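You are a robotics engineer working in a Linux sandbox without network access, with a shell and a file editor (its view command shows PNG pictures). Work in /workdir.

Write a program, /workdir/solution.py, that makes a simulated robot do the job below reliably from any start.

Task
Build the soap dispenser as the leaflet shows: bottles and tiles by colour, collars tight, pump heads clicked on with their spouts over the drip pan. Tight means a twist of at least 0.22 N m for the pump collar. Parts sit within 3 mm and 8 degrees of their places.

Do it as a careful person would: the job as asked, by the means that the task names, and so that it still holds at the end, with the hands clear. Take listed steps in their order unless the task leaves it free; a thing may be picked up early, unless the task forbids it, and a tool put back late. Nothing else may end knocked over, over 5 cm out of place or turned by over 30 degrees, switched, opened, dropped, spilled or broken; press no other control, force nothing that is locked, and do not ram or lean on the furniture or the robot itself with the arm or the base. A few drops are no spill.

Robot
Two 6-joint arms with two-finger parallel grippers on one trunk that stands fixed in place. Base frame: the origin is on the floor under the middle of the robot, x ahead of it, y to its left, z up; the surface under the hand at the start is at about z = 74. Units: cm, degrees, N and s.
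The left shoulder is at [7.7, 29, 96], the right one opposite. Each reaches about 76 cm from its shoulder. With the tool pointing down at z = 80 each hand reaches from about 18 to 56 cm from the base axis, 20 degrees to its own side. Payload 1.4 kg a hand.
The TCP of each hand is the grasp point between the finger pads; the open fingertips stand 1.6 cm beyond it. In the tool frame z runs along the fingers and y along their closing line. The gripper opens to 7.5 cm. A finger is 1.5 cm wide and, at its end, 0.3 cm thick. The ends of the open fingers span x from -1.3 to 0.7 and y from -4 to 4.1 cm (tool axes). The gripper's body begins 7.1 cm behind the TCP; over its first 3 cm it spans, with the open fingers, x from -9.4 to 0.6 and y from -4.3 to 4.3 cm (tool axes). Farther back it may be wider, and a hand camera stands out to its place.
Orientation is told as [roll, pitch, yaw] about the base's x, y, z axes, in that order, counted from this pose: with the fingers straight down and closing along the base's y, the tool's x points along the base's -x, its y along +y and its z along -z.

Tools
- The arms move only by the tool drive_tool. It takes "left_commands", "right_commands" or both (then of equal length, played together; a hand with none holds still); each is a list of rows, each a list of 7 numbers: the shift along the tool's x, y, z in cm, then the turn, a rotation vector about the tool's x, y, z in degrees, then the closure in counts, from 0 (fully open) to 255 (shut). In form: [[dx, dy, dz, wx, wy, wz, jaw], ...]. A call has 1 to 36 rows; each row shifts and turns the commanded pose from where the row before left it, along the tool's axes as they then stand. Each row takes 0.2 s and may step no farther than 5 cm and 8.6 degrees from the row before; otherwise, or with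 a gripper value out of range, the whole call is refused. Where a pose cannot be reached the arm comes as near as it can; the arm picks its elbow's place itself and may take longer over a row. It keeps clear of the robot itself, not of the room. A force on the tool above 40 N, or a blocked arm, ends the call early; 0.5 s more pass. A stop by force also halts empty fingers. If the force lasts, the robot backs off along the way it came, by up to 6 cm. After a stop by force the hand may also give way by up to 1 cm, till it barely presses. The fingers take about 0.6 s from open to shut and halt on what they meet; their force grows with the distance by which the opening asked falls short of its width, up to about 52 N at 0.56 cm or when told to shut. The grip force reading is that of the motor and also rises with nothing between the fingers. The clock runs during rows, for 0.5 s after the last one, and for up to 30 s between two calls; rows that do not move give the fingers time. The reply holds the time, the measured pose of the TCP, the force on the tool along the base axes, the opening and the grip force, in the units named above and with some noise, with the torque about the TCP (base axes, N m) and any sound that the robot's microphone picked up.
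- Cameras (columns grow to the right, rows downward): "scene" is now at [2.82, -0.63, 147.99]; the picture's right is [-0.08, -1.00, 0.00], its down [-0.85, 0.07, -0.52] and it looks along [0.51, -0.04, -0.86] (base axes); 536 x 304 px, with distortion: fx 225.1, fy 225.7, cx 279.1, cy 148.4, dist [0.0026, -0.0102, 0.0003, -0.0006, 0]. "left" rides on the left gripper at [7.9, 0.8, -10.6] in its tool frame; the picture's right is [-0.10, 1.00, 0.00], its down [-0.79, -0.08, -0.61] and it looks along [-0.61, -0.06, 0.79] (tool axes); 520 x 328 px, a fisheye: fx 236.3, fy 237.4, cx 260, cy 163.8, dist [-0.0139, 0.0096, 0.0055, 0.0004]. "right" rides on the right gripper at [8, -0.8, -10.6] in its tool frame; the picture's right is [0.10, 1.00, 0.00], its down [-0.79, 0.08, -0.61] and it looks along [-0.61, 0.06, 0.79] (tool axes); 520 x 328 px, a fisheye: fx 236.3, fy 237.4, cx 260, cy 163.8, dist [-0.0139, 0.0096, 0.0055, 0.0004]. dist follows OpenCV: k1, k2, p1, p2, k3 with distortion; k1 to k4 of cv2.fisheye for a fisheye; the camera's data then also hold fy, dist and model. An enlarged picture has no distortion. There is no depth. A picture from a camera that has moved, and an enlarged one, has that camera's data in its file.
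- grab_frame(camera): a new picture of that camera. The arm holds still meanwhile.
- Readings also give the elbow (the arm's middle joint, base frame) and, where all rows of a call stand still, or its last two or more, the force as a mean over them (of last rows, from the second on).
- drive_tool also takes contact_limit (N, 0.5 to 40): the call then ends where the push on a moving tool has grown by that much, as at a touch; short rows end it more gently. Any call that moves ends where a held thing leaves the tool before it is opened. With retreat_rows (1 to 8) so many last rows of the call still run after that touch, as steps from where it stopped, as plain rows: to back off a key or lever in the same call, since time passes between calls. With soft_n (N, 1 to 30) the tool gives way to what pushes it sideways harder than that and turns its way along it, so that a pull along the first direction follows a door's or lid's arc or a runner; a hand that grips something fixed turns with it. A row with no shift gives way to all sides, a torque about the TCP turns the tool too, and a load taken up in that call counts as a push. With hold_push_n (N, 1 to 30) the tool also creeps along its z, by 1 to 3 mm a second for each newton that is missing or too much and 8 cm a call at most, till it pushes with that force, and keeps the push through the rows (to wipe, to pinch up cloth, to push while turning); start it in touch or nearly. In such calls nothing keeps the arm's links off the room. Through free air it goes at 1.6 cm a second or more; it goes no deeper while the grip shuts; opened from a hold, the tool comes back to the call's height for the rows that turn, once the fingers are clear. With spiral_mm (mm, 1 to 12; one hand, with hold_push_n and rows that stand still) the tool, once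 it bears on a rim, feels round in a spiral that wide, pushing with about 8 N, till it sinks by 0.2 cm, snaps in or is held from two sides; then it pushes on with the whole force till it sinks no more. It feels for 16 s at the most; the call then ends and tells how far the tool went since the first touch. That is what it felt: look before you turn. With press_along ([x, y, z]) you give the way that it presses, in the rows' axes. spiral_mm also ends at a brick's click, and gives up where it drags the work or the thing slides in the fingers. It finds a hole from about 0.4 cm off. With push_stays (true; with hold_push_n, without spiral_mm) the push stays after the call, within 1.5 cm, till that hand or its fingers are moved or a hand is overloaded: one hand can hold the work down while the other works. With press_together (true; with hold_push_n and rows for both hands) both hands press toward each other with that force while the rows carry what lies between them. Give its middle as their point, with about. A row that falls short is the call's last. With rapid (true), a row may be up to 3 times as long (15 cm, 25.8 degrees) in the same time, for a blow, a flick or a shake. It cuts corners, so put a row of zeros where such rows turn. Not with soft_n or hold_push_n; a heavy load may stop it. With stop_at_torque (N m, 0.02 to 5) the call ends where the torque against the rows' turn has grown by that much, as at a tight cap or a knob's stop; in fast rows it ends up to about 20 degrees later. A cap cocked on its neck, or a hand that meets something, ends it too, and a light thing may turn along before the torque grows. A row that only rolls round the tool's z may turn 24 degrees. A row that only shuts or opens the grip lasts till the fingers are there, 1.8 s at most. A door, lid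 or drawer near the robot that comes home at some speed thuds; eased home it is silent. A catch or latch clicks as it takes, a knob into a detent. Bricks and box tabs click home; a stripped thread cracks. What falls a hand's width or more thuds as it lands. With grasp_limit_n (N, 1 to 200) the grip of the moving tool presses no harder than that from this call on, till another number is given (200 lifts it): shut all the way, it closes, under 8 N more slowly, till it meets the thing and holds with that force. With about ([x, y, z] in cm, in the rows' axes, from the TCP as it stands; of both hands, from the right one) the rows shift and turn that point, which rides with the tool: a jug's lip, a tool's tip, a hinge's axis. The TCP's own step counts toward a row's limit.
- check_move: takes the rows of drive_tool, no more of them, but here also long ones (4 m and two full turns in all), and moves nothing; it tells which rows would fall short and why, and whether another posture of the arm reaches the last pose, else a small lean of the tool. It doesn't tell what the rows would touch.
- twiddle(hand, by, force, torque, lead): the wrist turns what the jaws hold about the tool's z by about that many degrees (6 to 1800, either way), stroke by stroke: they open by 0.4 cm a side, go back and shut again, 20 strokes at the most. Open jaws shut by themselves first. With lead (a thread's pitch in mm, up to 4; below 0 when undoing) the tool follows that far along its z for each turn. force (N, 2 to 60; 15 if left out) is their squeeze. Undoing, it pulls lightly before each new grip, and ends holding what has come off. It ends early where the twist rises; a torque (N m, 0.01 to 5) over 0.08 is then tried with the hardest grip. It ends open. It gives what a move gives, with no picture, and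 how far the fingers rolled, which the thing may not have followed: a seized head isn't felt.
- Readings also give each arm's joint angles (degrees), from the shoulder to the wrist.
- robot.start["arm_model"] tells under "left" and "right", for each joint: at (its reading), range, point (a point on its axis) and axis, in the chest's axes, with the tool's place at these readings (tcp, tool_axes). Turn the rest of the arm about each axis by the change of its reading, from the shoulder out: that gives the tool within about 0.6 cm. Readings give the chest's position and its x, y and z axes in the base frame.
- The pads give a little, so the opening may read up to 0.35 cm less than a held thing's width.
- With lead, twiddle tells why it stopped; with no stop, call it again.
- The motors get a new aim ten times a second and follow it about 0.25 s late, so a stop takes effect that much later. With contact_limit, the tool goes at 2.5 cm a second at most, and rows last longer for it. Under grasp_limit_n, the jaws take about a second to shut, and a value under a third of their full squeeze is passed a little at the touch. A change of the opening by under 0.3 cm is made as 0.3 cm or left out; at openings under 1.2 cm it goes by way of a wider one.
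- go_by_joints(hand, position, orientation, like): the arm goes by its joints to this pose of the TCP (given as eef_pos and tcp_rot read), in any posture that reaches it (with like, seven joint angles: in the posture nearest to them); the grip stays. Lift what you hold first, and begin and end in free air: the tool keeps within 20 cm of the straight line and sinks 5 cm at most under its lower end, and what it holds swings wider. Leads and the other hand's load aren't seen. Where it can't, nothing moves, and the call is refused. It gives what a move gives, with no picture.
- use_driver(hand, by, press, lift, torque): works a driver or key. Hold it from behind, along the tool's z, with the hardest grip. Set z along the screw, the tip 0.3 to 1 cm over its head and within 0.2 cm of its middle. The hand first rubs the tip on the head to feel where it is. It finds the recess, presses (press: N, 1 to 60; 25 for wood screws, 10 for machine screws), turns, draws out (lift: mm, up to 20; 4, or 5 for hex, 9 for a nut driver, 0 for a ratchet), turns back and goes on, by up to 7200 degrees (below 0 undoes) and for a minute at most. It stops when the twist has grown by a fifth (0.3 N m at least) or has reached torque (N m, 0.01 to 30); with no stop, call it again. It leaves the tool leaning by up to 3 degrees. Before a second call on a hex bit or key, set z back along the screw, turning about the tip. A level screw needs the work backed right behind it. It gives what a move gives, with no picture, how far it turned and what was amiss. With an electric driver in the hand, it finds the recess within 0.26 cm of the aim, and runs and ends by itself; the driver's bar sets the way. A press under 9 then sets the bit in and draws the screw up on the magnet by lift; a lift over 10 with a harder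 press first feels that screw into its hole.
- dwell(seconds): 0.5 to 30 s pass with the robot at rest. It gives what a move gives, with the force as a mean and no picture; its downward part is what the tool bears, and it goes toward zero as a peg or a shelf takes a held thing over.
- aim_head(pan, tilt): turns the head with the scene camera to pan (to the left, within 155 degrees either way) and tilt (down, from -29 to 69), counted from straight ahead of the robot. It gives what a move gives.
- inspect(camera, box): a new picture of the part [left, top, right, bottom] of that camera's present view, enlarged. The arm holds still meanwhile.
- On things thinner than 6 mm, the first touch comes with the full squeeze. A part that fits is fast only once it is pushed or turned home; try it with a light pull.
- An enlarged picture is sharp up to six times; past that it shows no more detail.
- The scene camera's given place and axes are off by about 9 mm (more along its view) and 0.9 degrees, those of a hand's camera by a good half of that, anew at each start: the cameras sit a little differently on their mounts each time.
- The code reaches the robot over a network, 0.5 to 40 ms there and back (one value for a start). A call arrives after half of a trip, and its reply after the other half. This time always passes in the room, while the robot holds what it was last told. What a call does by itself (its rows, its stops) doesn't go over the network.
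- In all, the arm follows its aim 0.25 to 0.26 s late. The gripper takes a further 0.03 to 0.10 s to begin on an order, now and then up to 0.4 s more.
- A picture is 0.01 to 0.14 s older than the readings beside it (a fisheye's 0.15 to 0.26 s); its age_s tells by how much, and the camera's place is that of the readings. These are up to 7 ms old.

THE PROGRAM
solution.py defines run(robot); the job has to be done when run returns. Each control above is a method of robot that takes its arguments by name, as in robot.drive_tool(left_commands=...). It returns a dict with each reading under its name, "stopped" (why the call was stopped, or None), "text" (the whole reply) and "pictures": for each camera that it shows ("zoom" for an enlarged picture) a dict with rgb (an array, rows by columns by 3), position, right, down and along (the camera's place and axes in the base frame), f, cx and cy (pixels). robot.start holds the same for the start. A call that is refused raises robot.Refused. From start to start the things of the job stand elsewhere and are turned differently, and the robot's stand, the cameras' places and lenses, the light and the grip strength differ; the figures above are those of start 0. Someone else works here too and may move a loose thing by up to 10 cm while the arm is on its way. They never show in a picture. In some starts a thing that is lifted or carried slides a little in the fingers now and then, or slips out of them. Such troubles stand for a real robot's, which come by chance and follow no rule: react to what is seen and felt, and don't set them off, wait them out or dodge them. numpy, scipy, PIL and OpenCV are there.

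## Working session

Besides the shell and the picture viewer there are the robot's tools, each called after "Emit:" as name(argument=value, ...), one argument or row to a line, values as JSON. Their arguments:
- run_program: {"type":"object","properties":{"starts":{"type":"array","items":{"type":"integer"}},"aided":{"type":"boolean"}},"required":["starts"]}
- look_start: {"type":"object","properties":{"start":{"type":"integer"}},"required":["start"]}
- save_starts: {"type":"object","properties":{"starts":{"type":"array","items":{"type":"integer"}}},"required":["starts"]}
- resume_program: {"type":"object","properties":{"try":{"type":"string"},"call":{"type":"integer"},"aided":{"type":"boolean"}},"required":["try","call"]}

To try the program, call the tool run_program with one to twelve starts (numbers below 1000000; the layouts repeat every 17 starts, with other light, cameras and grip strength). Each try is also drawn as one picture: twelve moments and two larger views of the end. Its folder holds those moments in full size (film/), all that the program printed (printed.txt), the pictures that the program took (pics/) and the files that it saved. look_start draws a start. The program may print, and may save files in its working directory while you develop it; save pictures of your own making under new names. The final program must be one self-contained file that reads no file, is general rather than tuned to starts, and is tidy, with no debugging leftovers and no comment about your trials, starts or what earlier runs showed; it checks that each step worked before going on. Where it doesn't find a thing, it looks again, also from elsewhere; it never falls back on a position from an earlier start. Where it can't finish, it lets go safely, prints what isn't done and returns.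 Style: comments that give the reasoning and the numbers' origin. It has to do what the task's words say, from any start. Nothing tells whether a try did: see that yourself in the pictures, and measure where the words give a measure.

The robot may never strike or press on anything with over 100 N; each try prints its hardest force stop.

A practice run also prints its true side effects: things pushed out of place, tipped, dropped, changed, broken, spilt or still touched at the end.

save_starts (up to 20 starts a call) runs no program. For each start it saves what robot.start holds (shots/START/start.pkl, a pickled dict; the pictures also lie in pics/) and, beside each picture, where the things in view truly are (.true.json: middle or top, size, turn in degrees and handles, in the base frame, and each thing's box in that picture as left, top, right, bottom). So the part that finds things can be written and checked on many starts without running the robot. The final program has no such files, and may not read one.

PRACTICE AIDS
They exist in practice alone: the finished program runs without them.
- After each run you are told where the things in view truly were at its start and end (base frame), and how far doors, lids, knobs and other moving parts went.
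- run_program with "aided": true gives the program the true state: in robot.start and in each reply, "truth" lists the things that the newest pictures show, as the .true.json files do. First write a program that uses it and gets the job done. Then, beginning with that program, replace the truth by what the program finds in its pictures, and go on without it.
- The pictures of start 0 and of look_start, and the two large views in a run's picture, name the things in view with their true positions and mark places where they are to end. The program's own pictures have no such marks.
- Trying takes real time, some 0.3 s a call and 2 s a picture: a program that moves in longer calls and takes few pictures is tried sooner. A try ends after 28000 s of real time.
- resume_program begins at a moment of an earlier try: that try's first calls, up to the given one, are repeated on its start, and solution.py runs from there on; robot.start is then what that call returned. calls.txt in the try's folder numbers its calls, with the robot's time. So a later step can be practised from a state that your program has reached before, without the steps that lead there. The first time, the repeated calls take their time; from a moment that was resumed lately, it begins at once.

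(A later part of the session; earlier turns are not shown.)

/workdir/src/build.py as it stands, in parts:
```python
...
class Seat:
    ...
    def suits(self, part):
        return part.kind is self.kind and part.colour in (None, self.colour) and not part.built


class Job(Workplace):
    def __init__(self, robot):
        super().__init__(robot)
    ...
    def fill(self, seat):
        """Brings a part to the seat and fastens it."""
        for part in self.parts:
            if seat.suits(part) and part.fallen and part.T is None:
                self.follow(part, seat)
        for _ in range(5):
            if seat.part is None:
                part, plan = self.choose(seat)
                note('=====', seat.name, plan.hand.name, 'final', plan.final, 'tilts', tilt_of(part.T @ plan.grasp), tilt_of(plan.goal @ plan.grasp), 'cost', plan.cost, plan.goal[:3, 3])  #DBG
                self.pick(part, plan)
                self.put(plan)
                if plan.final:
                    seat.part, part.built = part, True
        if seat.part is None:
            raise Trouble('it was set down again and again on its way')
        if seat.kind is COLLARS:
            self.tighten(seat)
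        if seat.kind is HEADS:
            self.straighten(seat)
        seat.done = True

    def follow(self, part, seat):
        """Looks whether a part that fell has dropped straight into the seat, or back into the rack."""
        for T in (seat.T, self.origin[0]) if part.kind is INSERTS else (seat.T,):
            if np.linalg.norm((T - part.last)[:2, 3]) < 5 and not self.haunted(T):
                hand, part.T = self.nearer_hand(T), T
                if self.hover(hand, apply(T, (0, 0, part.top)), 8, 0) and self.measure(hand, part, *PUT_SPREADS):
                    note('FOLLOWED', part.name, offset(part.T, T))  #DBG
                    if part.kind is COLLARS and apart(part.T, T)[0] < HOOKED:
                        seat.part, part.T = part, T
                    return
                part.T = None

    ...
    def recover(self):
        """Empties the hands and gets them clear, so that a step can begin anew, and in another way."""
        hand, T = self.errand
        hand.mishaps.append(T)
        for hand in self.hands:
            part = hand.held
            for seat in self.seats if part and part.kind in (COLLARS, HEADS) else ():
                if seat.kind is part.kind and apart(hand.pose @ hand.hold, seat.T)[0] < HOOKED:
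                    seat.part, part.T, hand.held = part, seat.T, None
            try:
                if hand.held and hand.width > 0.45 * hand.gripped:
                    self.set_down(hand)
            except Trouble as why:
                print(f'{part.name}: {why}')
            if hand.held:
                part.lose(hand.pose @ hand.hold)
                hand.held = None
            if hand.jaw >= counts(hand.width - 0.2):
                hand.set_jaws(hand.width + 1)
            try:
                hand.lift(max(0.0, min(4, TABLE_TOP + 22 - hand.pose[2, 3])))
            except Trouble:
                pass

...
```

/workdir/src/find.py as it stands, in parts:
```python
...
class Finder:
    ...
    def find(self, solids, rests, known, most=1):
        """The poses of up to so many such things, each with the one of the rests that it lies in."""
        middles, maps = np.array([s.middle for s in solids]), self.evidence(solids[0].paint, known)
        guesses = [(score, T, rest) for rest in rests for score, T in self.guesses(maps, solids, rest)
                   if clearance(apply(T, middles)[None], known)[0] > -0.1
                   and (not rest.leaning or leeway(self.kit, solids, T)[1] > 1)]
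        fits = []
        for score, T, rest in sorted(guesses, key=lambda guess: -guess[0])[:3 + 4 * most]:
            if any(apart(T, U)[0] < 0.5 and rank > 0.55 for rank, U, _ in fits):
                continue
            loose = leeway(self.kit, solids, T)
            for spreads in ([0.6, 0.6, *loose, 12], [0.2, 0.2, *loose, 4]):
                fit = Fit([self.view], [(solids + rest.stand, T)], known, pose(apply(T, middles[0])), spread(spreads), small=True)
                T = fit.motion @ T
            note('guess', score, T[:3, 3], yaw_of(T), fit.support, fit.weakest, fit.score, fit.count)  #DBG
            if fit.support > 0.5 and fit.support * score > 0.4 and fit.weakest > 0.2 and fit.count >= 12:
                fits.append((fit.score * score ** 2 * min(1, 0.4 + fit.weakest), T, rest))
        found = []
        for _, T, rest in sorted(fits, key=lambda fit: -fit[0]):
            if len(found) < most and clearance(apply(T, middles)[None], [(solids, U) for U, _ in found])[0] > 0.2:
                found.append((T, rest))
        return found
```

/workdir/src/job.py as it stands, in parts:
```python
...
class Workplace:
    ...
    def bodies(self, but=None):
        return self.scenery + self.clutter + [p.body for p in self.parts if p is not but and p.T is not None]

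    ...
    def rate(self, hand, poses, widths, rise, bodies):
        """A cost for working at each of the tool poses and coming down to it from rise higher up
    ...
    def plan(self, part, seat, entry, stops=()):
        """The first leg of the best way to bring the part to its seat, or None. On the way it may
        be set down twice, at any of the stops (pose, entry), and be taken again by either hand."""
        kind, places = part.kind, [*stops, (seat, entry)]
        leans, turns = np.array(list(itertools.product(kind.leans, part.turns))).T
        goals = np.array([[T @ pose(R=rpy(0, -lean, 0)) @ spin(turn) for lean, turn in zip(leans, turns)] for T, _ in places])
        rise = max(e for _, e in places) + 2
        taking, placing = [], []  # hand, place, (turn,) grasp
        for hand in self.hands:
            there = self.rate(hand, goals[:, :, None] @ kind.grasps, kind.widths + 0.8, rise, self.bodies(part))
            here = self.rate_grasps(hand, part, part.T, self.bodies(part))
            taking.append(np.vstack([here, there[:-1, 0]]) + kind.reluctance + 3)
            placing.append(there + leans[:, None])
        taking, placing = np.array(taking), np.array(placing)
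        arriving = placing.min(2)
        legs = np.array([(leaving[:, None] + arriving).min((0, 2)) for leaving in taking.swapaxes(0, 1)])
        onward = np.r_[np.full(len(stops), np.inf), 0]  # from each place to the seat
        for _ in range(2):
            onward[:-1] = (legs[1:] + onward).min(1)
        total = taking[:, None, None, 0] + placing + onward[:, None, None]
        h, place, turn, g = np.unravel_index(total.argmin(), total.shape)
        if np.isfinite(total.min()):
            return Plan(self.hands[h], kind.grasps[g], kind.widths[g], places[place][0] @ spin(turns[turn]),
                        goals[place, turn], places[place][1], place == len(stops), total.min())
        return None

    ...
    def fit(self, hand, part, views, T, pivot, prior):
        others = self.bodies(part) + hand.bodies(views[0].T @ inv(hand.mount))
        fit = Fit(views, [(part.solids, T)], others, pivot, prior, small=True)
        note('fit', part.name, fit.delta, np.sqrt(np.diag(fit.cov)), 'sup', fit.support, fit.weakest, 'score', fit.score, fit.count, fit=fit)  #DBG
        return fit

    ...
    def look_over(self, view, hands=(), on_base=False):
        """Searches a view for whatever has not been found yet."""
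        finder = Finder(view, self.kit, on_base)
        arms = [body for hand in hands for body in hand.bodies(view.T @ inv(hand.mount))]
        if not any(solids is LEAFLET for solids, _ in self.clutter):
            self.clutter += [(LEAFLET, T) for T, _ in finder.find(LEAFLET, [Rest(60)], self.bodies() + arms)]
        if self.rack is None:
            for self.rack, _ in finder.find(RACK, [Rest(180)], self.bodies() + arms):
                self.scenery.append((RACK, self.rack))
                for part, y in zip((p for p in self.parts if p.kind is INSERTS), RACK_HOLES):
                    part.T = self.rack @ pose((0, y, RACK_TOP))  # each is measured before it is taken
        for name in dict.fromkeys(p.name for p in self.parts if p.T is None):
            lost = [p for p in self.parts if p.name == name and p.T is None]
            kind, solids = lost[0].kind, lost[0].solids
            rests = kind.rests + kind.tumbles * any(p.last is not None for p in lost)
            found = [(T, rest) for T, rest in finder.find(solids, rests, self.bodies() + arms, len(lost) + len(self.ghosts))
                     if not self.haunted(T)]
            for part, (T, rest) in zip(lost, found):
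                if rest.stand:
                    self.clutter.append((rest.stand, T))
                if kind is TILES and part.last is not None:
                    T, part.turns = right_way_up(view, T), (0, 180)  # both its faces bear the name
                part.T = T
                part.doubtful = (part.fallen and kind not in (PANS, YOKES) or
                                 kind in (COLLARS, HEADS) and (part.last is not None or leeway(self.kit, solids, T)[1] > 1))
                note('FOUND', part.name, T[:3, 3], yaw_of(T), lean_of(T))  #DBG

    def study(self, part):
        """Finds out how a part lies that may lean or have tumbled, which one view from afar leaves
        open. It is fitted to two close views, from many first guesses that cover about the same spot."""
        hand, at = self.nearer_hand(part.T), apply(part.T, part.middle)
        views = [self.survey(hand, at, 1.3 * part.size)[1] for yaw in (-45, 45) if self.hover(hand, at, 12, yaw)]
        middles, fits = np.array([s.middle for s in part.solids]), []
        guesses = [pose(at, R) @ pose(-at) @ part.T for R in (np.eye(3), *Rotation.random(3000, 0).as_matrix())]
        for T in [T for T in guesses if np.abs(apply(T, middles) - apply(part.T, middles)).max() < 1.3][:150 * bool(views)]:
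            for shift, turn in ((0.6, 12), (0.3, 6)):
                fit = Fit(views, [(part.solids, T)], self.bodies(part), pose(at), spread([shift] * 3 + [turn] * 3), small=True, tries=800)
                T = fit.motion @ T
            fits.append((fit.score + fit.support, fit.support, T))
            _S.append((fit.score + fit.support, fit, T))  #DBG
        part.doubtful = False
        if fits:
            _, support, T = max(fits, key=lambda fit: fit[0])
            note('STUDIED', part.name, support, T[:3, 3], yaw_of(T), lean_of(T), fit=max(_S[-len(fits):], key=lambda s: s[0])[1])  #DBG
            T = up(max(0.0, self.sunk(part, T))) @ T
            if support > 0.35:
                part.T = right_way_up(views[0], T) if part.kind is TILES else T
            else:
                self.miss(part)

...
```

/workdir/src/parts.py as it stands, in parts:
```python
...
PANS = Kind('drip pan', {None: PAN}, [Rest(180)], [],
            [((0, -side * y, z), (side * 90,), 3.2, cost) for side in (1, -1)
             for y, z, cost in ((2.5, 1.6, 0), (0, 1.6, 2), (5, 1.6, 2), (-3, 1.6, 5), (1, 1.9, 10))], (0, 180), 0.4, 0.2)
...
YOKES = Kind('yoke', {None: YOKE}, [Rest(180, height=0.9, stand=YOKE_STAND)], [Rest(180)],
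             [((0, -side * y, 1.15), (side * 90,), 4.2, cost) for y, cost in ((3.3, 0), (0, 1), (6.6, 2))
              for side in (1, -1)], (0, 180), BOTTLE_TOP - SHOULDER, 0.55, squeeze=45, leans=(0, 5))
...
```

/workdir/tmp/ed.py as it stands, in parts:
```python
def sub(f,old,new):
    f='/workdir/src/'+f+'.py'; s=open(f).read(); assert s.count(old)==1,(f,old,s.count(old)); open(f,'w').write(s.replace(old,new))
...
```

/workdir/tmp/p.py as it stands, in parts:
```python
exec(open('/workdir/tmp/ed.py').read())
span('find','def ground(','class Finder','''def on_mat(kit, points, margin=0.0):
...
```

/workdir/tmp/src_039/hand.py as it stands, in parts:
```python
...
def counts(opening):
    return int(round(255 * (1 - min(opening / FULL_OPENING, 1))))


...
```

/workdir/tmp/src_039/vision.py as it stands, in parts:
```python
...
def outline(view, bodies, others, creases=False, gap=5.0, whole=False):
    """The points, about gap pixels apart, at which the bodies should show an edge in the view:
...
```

```bash
cd /workdir && cat > tmp/e.py <<'EOF'
exec(open('/workdir/tmp/ed.py').read())
sub('build','seat.part, part.T = part, T\n','seat.take(part)\n')
sub('build','''                    seat.part, part.T, hand.held = part, seat.T, None
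''','''                    seat.take(part)
                    hand.held = None
''')
sub('build','''        return part.kind is self.kind and part.colour in (None, self.colour) and not part.built
''','''        return part.kind is self.kind and part.colour in (None, self.colour) and not part.built

    def take(self, part):
        self.part, part.T, part.built = part, self.T, True
''')
sub('build','''                    seat.part, part.built = part, True
''','''                    seat.take(part)
''')
sub('build','if hand.jaw >= counts(hand.width - 0.2):','if hand.jaw == counts(0):')
sub('job','''            there = self.rate(hand, goals[:, :, None] @ kind.grasps, kind.widths + 0.8, rise, self.bodies(part))
''','''            there = np.vstack([self.rate(hand, some[:, :, None] @ kind.grasps, kind.widths + 0.8, rise, self.bodies(part))
                               for some in np.array_split(goals, len(goals) // 8 + 1)])  # in batches, to save memory
''')
sub('job','''                if rest.stand:
''','''                if rest.stand and part.last is None:
''')
sub('job','(part.fallen and kind not in (PANS, YOKES) or','(part.fallen and not rest.stand and kind not in (PANS, YOKES) or')
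sub('job','fits.append((fit.score + fit.support, fit.support, T))','fits.append((fit.score + fit.support + 0.1 * (not fits), fit.support, T))')
sub('find','''        fits = []
        for score, T, rest in sorted(guesses, key=lambda guess: -guess[0])[:3 + 4 * most]:
''','''        # The leaflet's pictures look like things that would lie hidden behind it.
        guesses = (guess for guess in sorted(guesses, key=lambda guess: -guess[0])
                   if len(outline(self.view, [(solids, guess[1])], known)['uv']))
        fits = []
        for score, T, rest in itertools.islice(guesses, 3 + 4 * most):
''')
EOF
python3 tmp/e.py; sed -n 75,170p src/geo.py; sed -n 100,130p src/model.py; grep -n "def look_over" -A100 src/job.py | cut -d- -f2- | head -64
```

```text
def between(A, B, share):
    """The pose that share of the way from A to B."""
    return pose(A[:3, 3] + share * (B[:3, 3] - A[:3, 3]),
                A[:3, :3] @ rot(share * rotvec(A[:3, :3].T @ B[:3, :3])))


def apart(A, B):
    """Distance and angle between two poses."""
    return np.linalg.norm(A[:3, 3] - B[:3, 3]), np.linalg.norm(rotvec(A[:3, :3].T @ B[:3, :3]))


def offset(T, goal):
    """The shift and the turn, in the base's axes, by which T misses goal."""
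    return np.r_[T[:3, 3] - goal[:3, 3], rotvec(T[:3, :3] @ goal[:3, :3].T)]


def yaw_of(T):
    return math.degrees(math.atan2(T[1, 0] - T[0, 1], T[0, 0] + T[1, 1]))


def lean_of(T):
    return math.degrees(math.acos(min(1.0, T[2, 2])))


class Chain:
    """The six joints of an arm. Every method takes one posture or a stack of them."""
    JOINTS = [0, 1, 3, 4, 5, 6]  # the third of the seven readings is a joint that this arm lacks

    def __init__(self, model, chest):
        at, self.range, point, axis = (np.array(model[key], float)[self.JOINTS]
                                       for key in ('at', 'range', 'point', 'axis'))
        self.at, self.point = at, apply(chest, point)
        self.axis = axis @ chest[:3, :3].T / np.linalg.norm(axis, axis=1)[:, None]
        self.skew = np.array([np.cross(np.eye(3), a) for a in self.axis])
        u, _, vt = np.linalg.svd(np.array(model['tool_axes'], float).T)
        self.home = chest @ pose(model['tcp'], u @ vt)

    def frames(self, q):
        """The tool's pose, a point on each joint's axis, and those axes."""
        angles = np.radians(q - self.at)[..., None, None]
        turns = np.eye(3) + np.sin(angles) * self.skew + (1 - np.cos(angles)) * (self.skew @ self.skew)
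        links = np.zeros((*turns.shape[:-2], 4, 4))
        links[..., :3, :3], links[..., 3, 3] = turns, 1
        links[..., :3, 3] = self.point - (turns @ self.point[..., None])[..., 0]
        for j in range(1, 6):
            links[..., j, :, :] = links[..., j - 1, :, :] @ links[..., j, :, :]
        points, axes = ((links[..., :3, :3] @ v[..., None])[..., 0] for v in (self.point, self.axis))
        return links[..., 5, :, :] @ self.home, points + links[..., :3, 3], axes

    def fk(self, q):
        return self.frames(q)[0]

    def jacobian(self, q):
        """The tool's pose, and its shift and turn (base axes) per degree of each joint."""
        T, points, axes = self.frames(q)
        shifts = np.radians(np.cross(axes, T[..., None, :3, 3] - points))
        return T, np.concatenate([shifts, axes], -1).swapaxes(-1, -2)

    def ik(self, T, q=None, limits=None):
        """The posture within limits that comes nearest to T (from q, or from a middling one), and its miss."""
        low, high = self.range.T if limits is None else limits
        if q is None:
            sense = self.axis[0, 2]  # the two arms count their first and last joints opposite ways
            bearing = np.degrees(np.arctan2(T[..., 1, 3] - self.point[0, 1], T[..., 0, 3] - self.point[0, 0]))
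            yaw = np.degrees(np.arctan2(-T[..., 0, 1], T[..., 1, 1]))
            q = np.broadcast_to([0, 40, 70, 40, 90, 0.0], (*T.shape[:-2], 6)).copy()
            q[..., 0] = sense * bearing
            q[..., 5] = sense * np.clip((bearing - yaw + 180) % 360 - 180, -110, 110)
        weight = np.array([1, 1, 1, 0.3, 0.3, 0.3])  # a degree counts as 3 mm
        for _ in range(20):
            q = np.clip(q, low, high)
            F, J = self.jacobian(q)
            e = weight * np.concatenate([T[..., :3, 3] - F[..., :3, 3],
                                         rotvec(T[..., :3, :3] @ F[..., :3, :3].swapaxes(-1, -2))], -1)
            miss = np.linalg.norm(e, axis=-1)
            if miss.max() < 1e-3:
                break
            Jt = J.swapaxes(-1, -2) * weight
            pull = (Jt @ e[..., None])[..., 0]
            Jt *= np.where(pull < 0, q > low, q < high)[..., None]  # a joint at its limit leaves the work to the others
            dq = np.linalg.solve(Jt @ Jt.swapaxes(-1, -2) + 2e-4 * np.eye(6), Jt @ e[..., None])[..., 0]
            q = q + dq * np.minimum(1, 20 / (np.abs(dq).max(-1, keepdims=True) + 1e-9))
        return np.clip(q, low, high), miss

# The hand, in the tool's frame. A finger's sections: z, x of its slanted edge, and the y of its
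# inner and outer face counted from its pad.
SECTIONS = [(1.42, -0.6, 0, 0.28), (-1.24, -2.85, 0.06, 0.77), (-3.35, -4.63, 0.2, 1.64), (-5.2, -7.5, 0.4, 2.5)]
FINGERS = [[Solid([(x, side * y, z) for z, back, inner, outer in SECTIONS[k:k + 2]
                   for x in (0.63, back) for y in (inner, outer)], 'dark', spacing=0.15) for k in range(3)]
           + [block((-9.4, min(side * 0.4, side * 3), -6.6), (0.8, max(side * 0.4, side * 3), -5.0), 'dark', mute=True)]
           for side in (1, -1)]
PALM = [block((-9.4, -4.6, -8.9), (0.9, 4.6, -5.9), 'dark', mute=True)]
WRIST = [lathe([(2.9, -15), (2.9, -8.9)], 'dark', (-4.4, 0), 12, spacing=1.5),
         block((-10, -4.5, -24), (2, 4.5, -15), 'dark', spacing=1.5),
         block((-1.5, -0.9, -12.5), (7, 0.9, -11.3), 'dark', spacing=1.0)]
CAMERA = block((-1.3, -1.3, -2.4), (1.3, 1.3, 0.1), 'dark', spacing=0.8)  # in the camera's own frame
# Points over the hand's surface, too dense for a post to slip between them.
FINGER_SKIN = np.array([(x, y, z) for z in np.arange(1.55, -6.7, -0.5)
                        for back, inner, outer in [[np.interp(-z, -np.array(SECTIONS)[:, 0], column)
                                                    for column in np.array(SECTIONS)[:, 1:].T]]
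                        for x in np.linspace(back, 0.63, int((1.8 - back) / 0.6))
                        for y in ((inner, (inner + outer) / 2, outer) if x == back else (outer,))])
BODY_SKIN = np.vstack([[(x, y, -5.9 if abs(y) < 2 else -5.0) for x in np.linspace(-9.4, 0.9, 18) for y in np.linspace(-4.6, 4.6, 16)],
                       PALM[0].points[::4], *(s.points for s in WRIST)])
PAD = np.array([0, 0, 0.7])  # the point between the pads that is put on a part's grip point
PLATE = [block((-10, -46.5, 80), (16.3, 46.5, 84.5), 'other', mute=True, spacing=50)]  # it carries the arms


def finger_skin(opening):
    return np.vstack([FINGER_SKIN * (1, side, 1) + (0, side * opening / 2, 0) for side in (1, -1)])
242:    def look_over(self, view, hands=(), on_base=False):
        """Searches a view for whatever has not been found yet."""
        finder = Finder(view, self.kit, on_base)
        arms = [body for hand in hands for body in hand.bodies(view.T @ inv(hand.mount))]
        if not any(solids is LEAFLET for solids, _ in self.clutter):
            self.clutter += [(LEAFLET, T) for T, _ in finder.find(LEAFLET, [Rest(60)], self.bodies() + arms)]
        if self.rack is None:
            for self.rack, _ in finder.find(RACK, [Rest(180)], self.bodies() + arms):
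                self.scenery.append((RACK, self.rack))
                for part, y in zip((p for p in self.parts if p.kind is INSERTS), RACK_HOLES):
                    part.T = self.rack @ pose((0, y, RACK_TOP))  # each is measured before it is taken
        for name in dict.fromkeys(p.name for p in self.parts if p.T is None):
            lost = [p for p in self.parts if p.name == name and p.T is None]
            kind, solids = lost[0].kind, lost[0].solids
            rests = kind.rests + kind.tumbles * any(p.last is not None for p in lost)
            found = [(T, rest) for T, rest in finder.find(solids, rests, self.bodies() + arms, len(lost) + len(self.ghosts))
                     if not self.haunted(T)]
            for part, (T, rest) in zip(lost, found):
                if rest.stand and part.last is None:
                    self.clutter.append((rest.stand, T))
                if kind is TILES and part.last is not None:
                    T, part.turns = right_way_up(view, T), (0, 180)  # both its faces bear the name
                part.T = T
                part.doubtful = (part.fallen and not rest.stand and kind not in (PANS, YOKES) or
                                 kind in (COLLARS, HEADS) and (part.last is not None or leeway(self.kit, solids, T)[1] > 1))
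                note('FOUND', part.name, T[:3, 3], yaw_of(T), lean_of(T))  #DBG

    def study(self, part):
        """Finds out how a part lies that may lean or have tumbled, which one view from afar leaves
        open. It is fitted to two close views, from many first guesses that cover about the same spot."""
        hand, at = self.nearer_hand(part.T), apply(part.T, part.middle)
        views = [self.survey(hand, at, 1.3 * part.size)[1] for yaw in (-45, 45) if self.hover(hand, at, 12, yaw)]
        middles, fits = np.array([s.middle for s in part.solids]), []
        guesses = [pose(at, R) @ pose(-at) @ part.T for R in (np.eye(3), *Rotation.random(3000, 0).as_matrix())]
        for T in [T for T in guesses if np.abs(apply(T, middles) - apply(part.T, middles)).max() < 1.3][:150 * bool(views)]:
            for shift, turn in ((0.6, 12), (0.3, 6)):
                fit = Fit(views, [(part.solids, T)], self.bodies(part), pose(at), spread([shift] * 3 + [turn] * 3), small=True, tries=800)
                T = fit.motion @ T
            fits.append((fit.score + fit.support + 0.1 * (not fits), fit.support, T))
            _S.append((fit.score + fit.support, fit, T))  #DBG
        part.doubtful = False
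        if fits:
            _, support, T = max(fits, key=lambda fit: fit[0])
            note('STUDIED', part.name, support, T[:3, 3], yaw_of(T), lean_of(T), fit=max(_S[-len(fits):], key=lambda s: s[0])[1])  #DBG
            T = up(max(0.0, self.sunk(part, T))) @ T
            if support > 0.35:
                part.T = right_way_up(views[0], T) if part.kind is TILES else T
            else:
                self.miss(part)

    def miss(self, part):
        """Notes that the part is not where it seemed to be."""
        if part.last is not None:
            self.ghosts.append(part.T)
        part.last, part.T = part.T, None

    def settled(self, done):
        """Takes a close look at what is in doubt, and tells whether the search is done."""
        for part in self.parts:
            if part.doubtful:
                self.study(part)
        return done()

    def find_kit(self):
```

```bash
cd /workdir && ls src && wc -l src/*.py && cat mk.sh && cat src/{geo,vision,model,parts,find,hand,job,build}.py | grep -v '#DBG' > solution.py && python3 -m py_compile solution.py && wc solution.py
```

```text
build.py
debug.py
find.py
geo.py
hand.py
job.py
model.py
parts.py
vision.py
   515 src/build.py
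    75 src/debug.py
   233 src/find.py
   159 src/geo.py
   297 src/hand.py
   353 src/job.py
   126 src/model.py
    91 src/parts.py
   336 src/vision.py
  2185 total
#!/bin/sh
cd /workdir; cat src/geo.py src/vision.py src/model.py src/parts.py src/find.py src/hand.py src/job.py src/build.py src/debug.py "$@" > solution.py
  2078  15092 113759 solution.py
```

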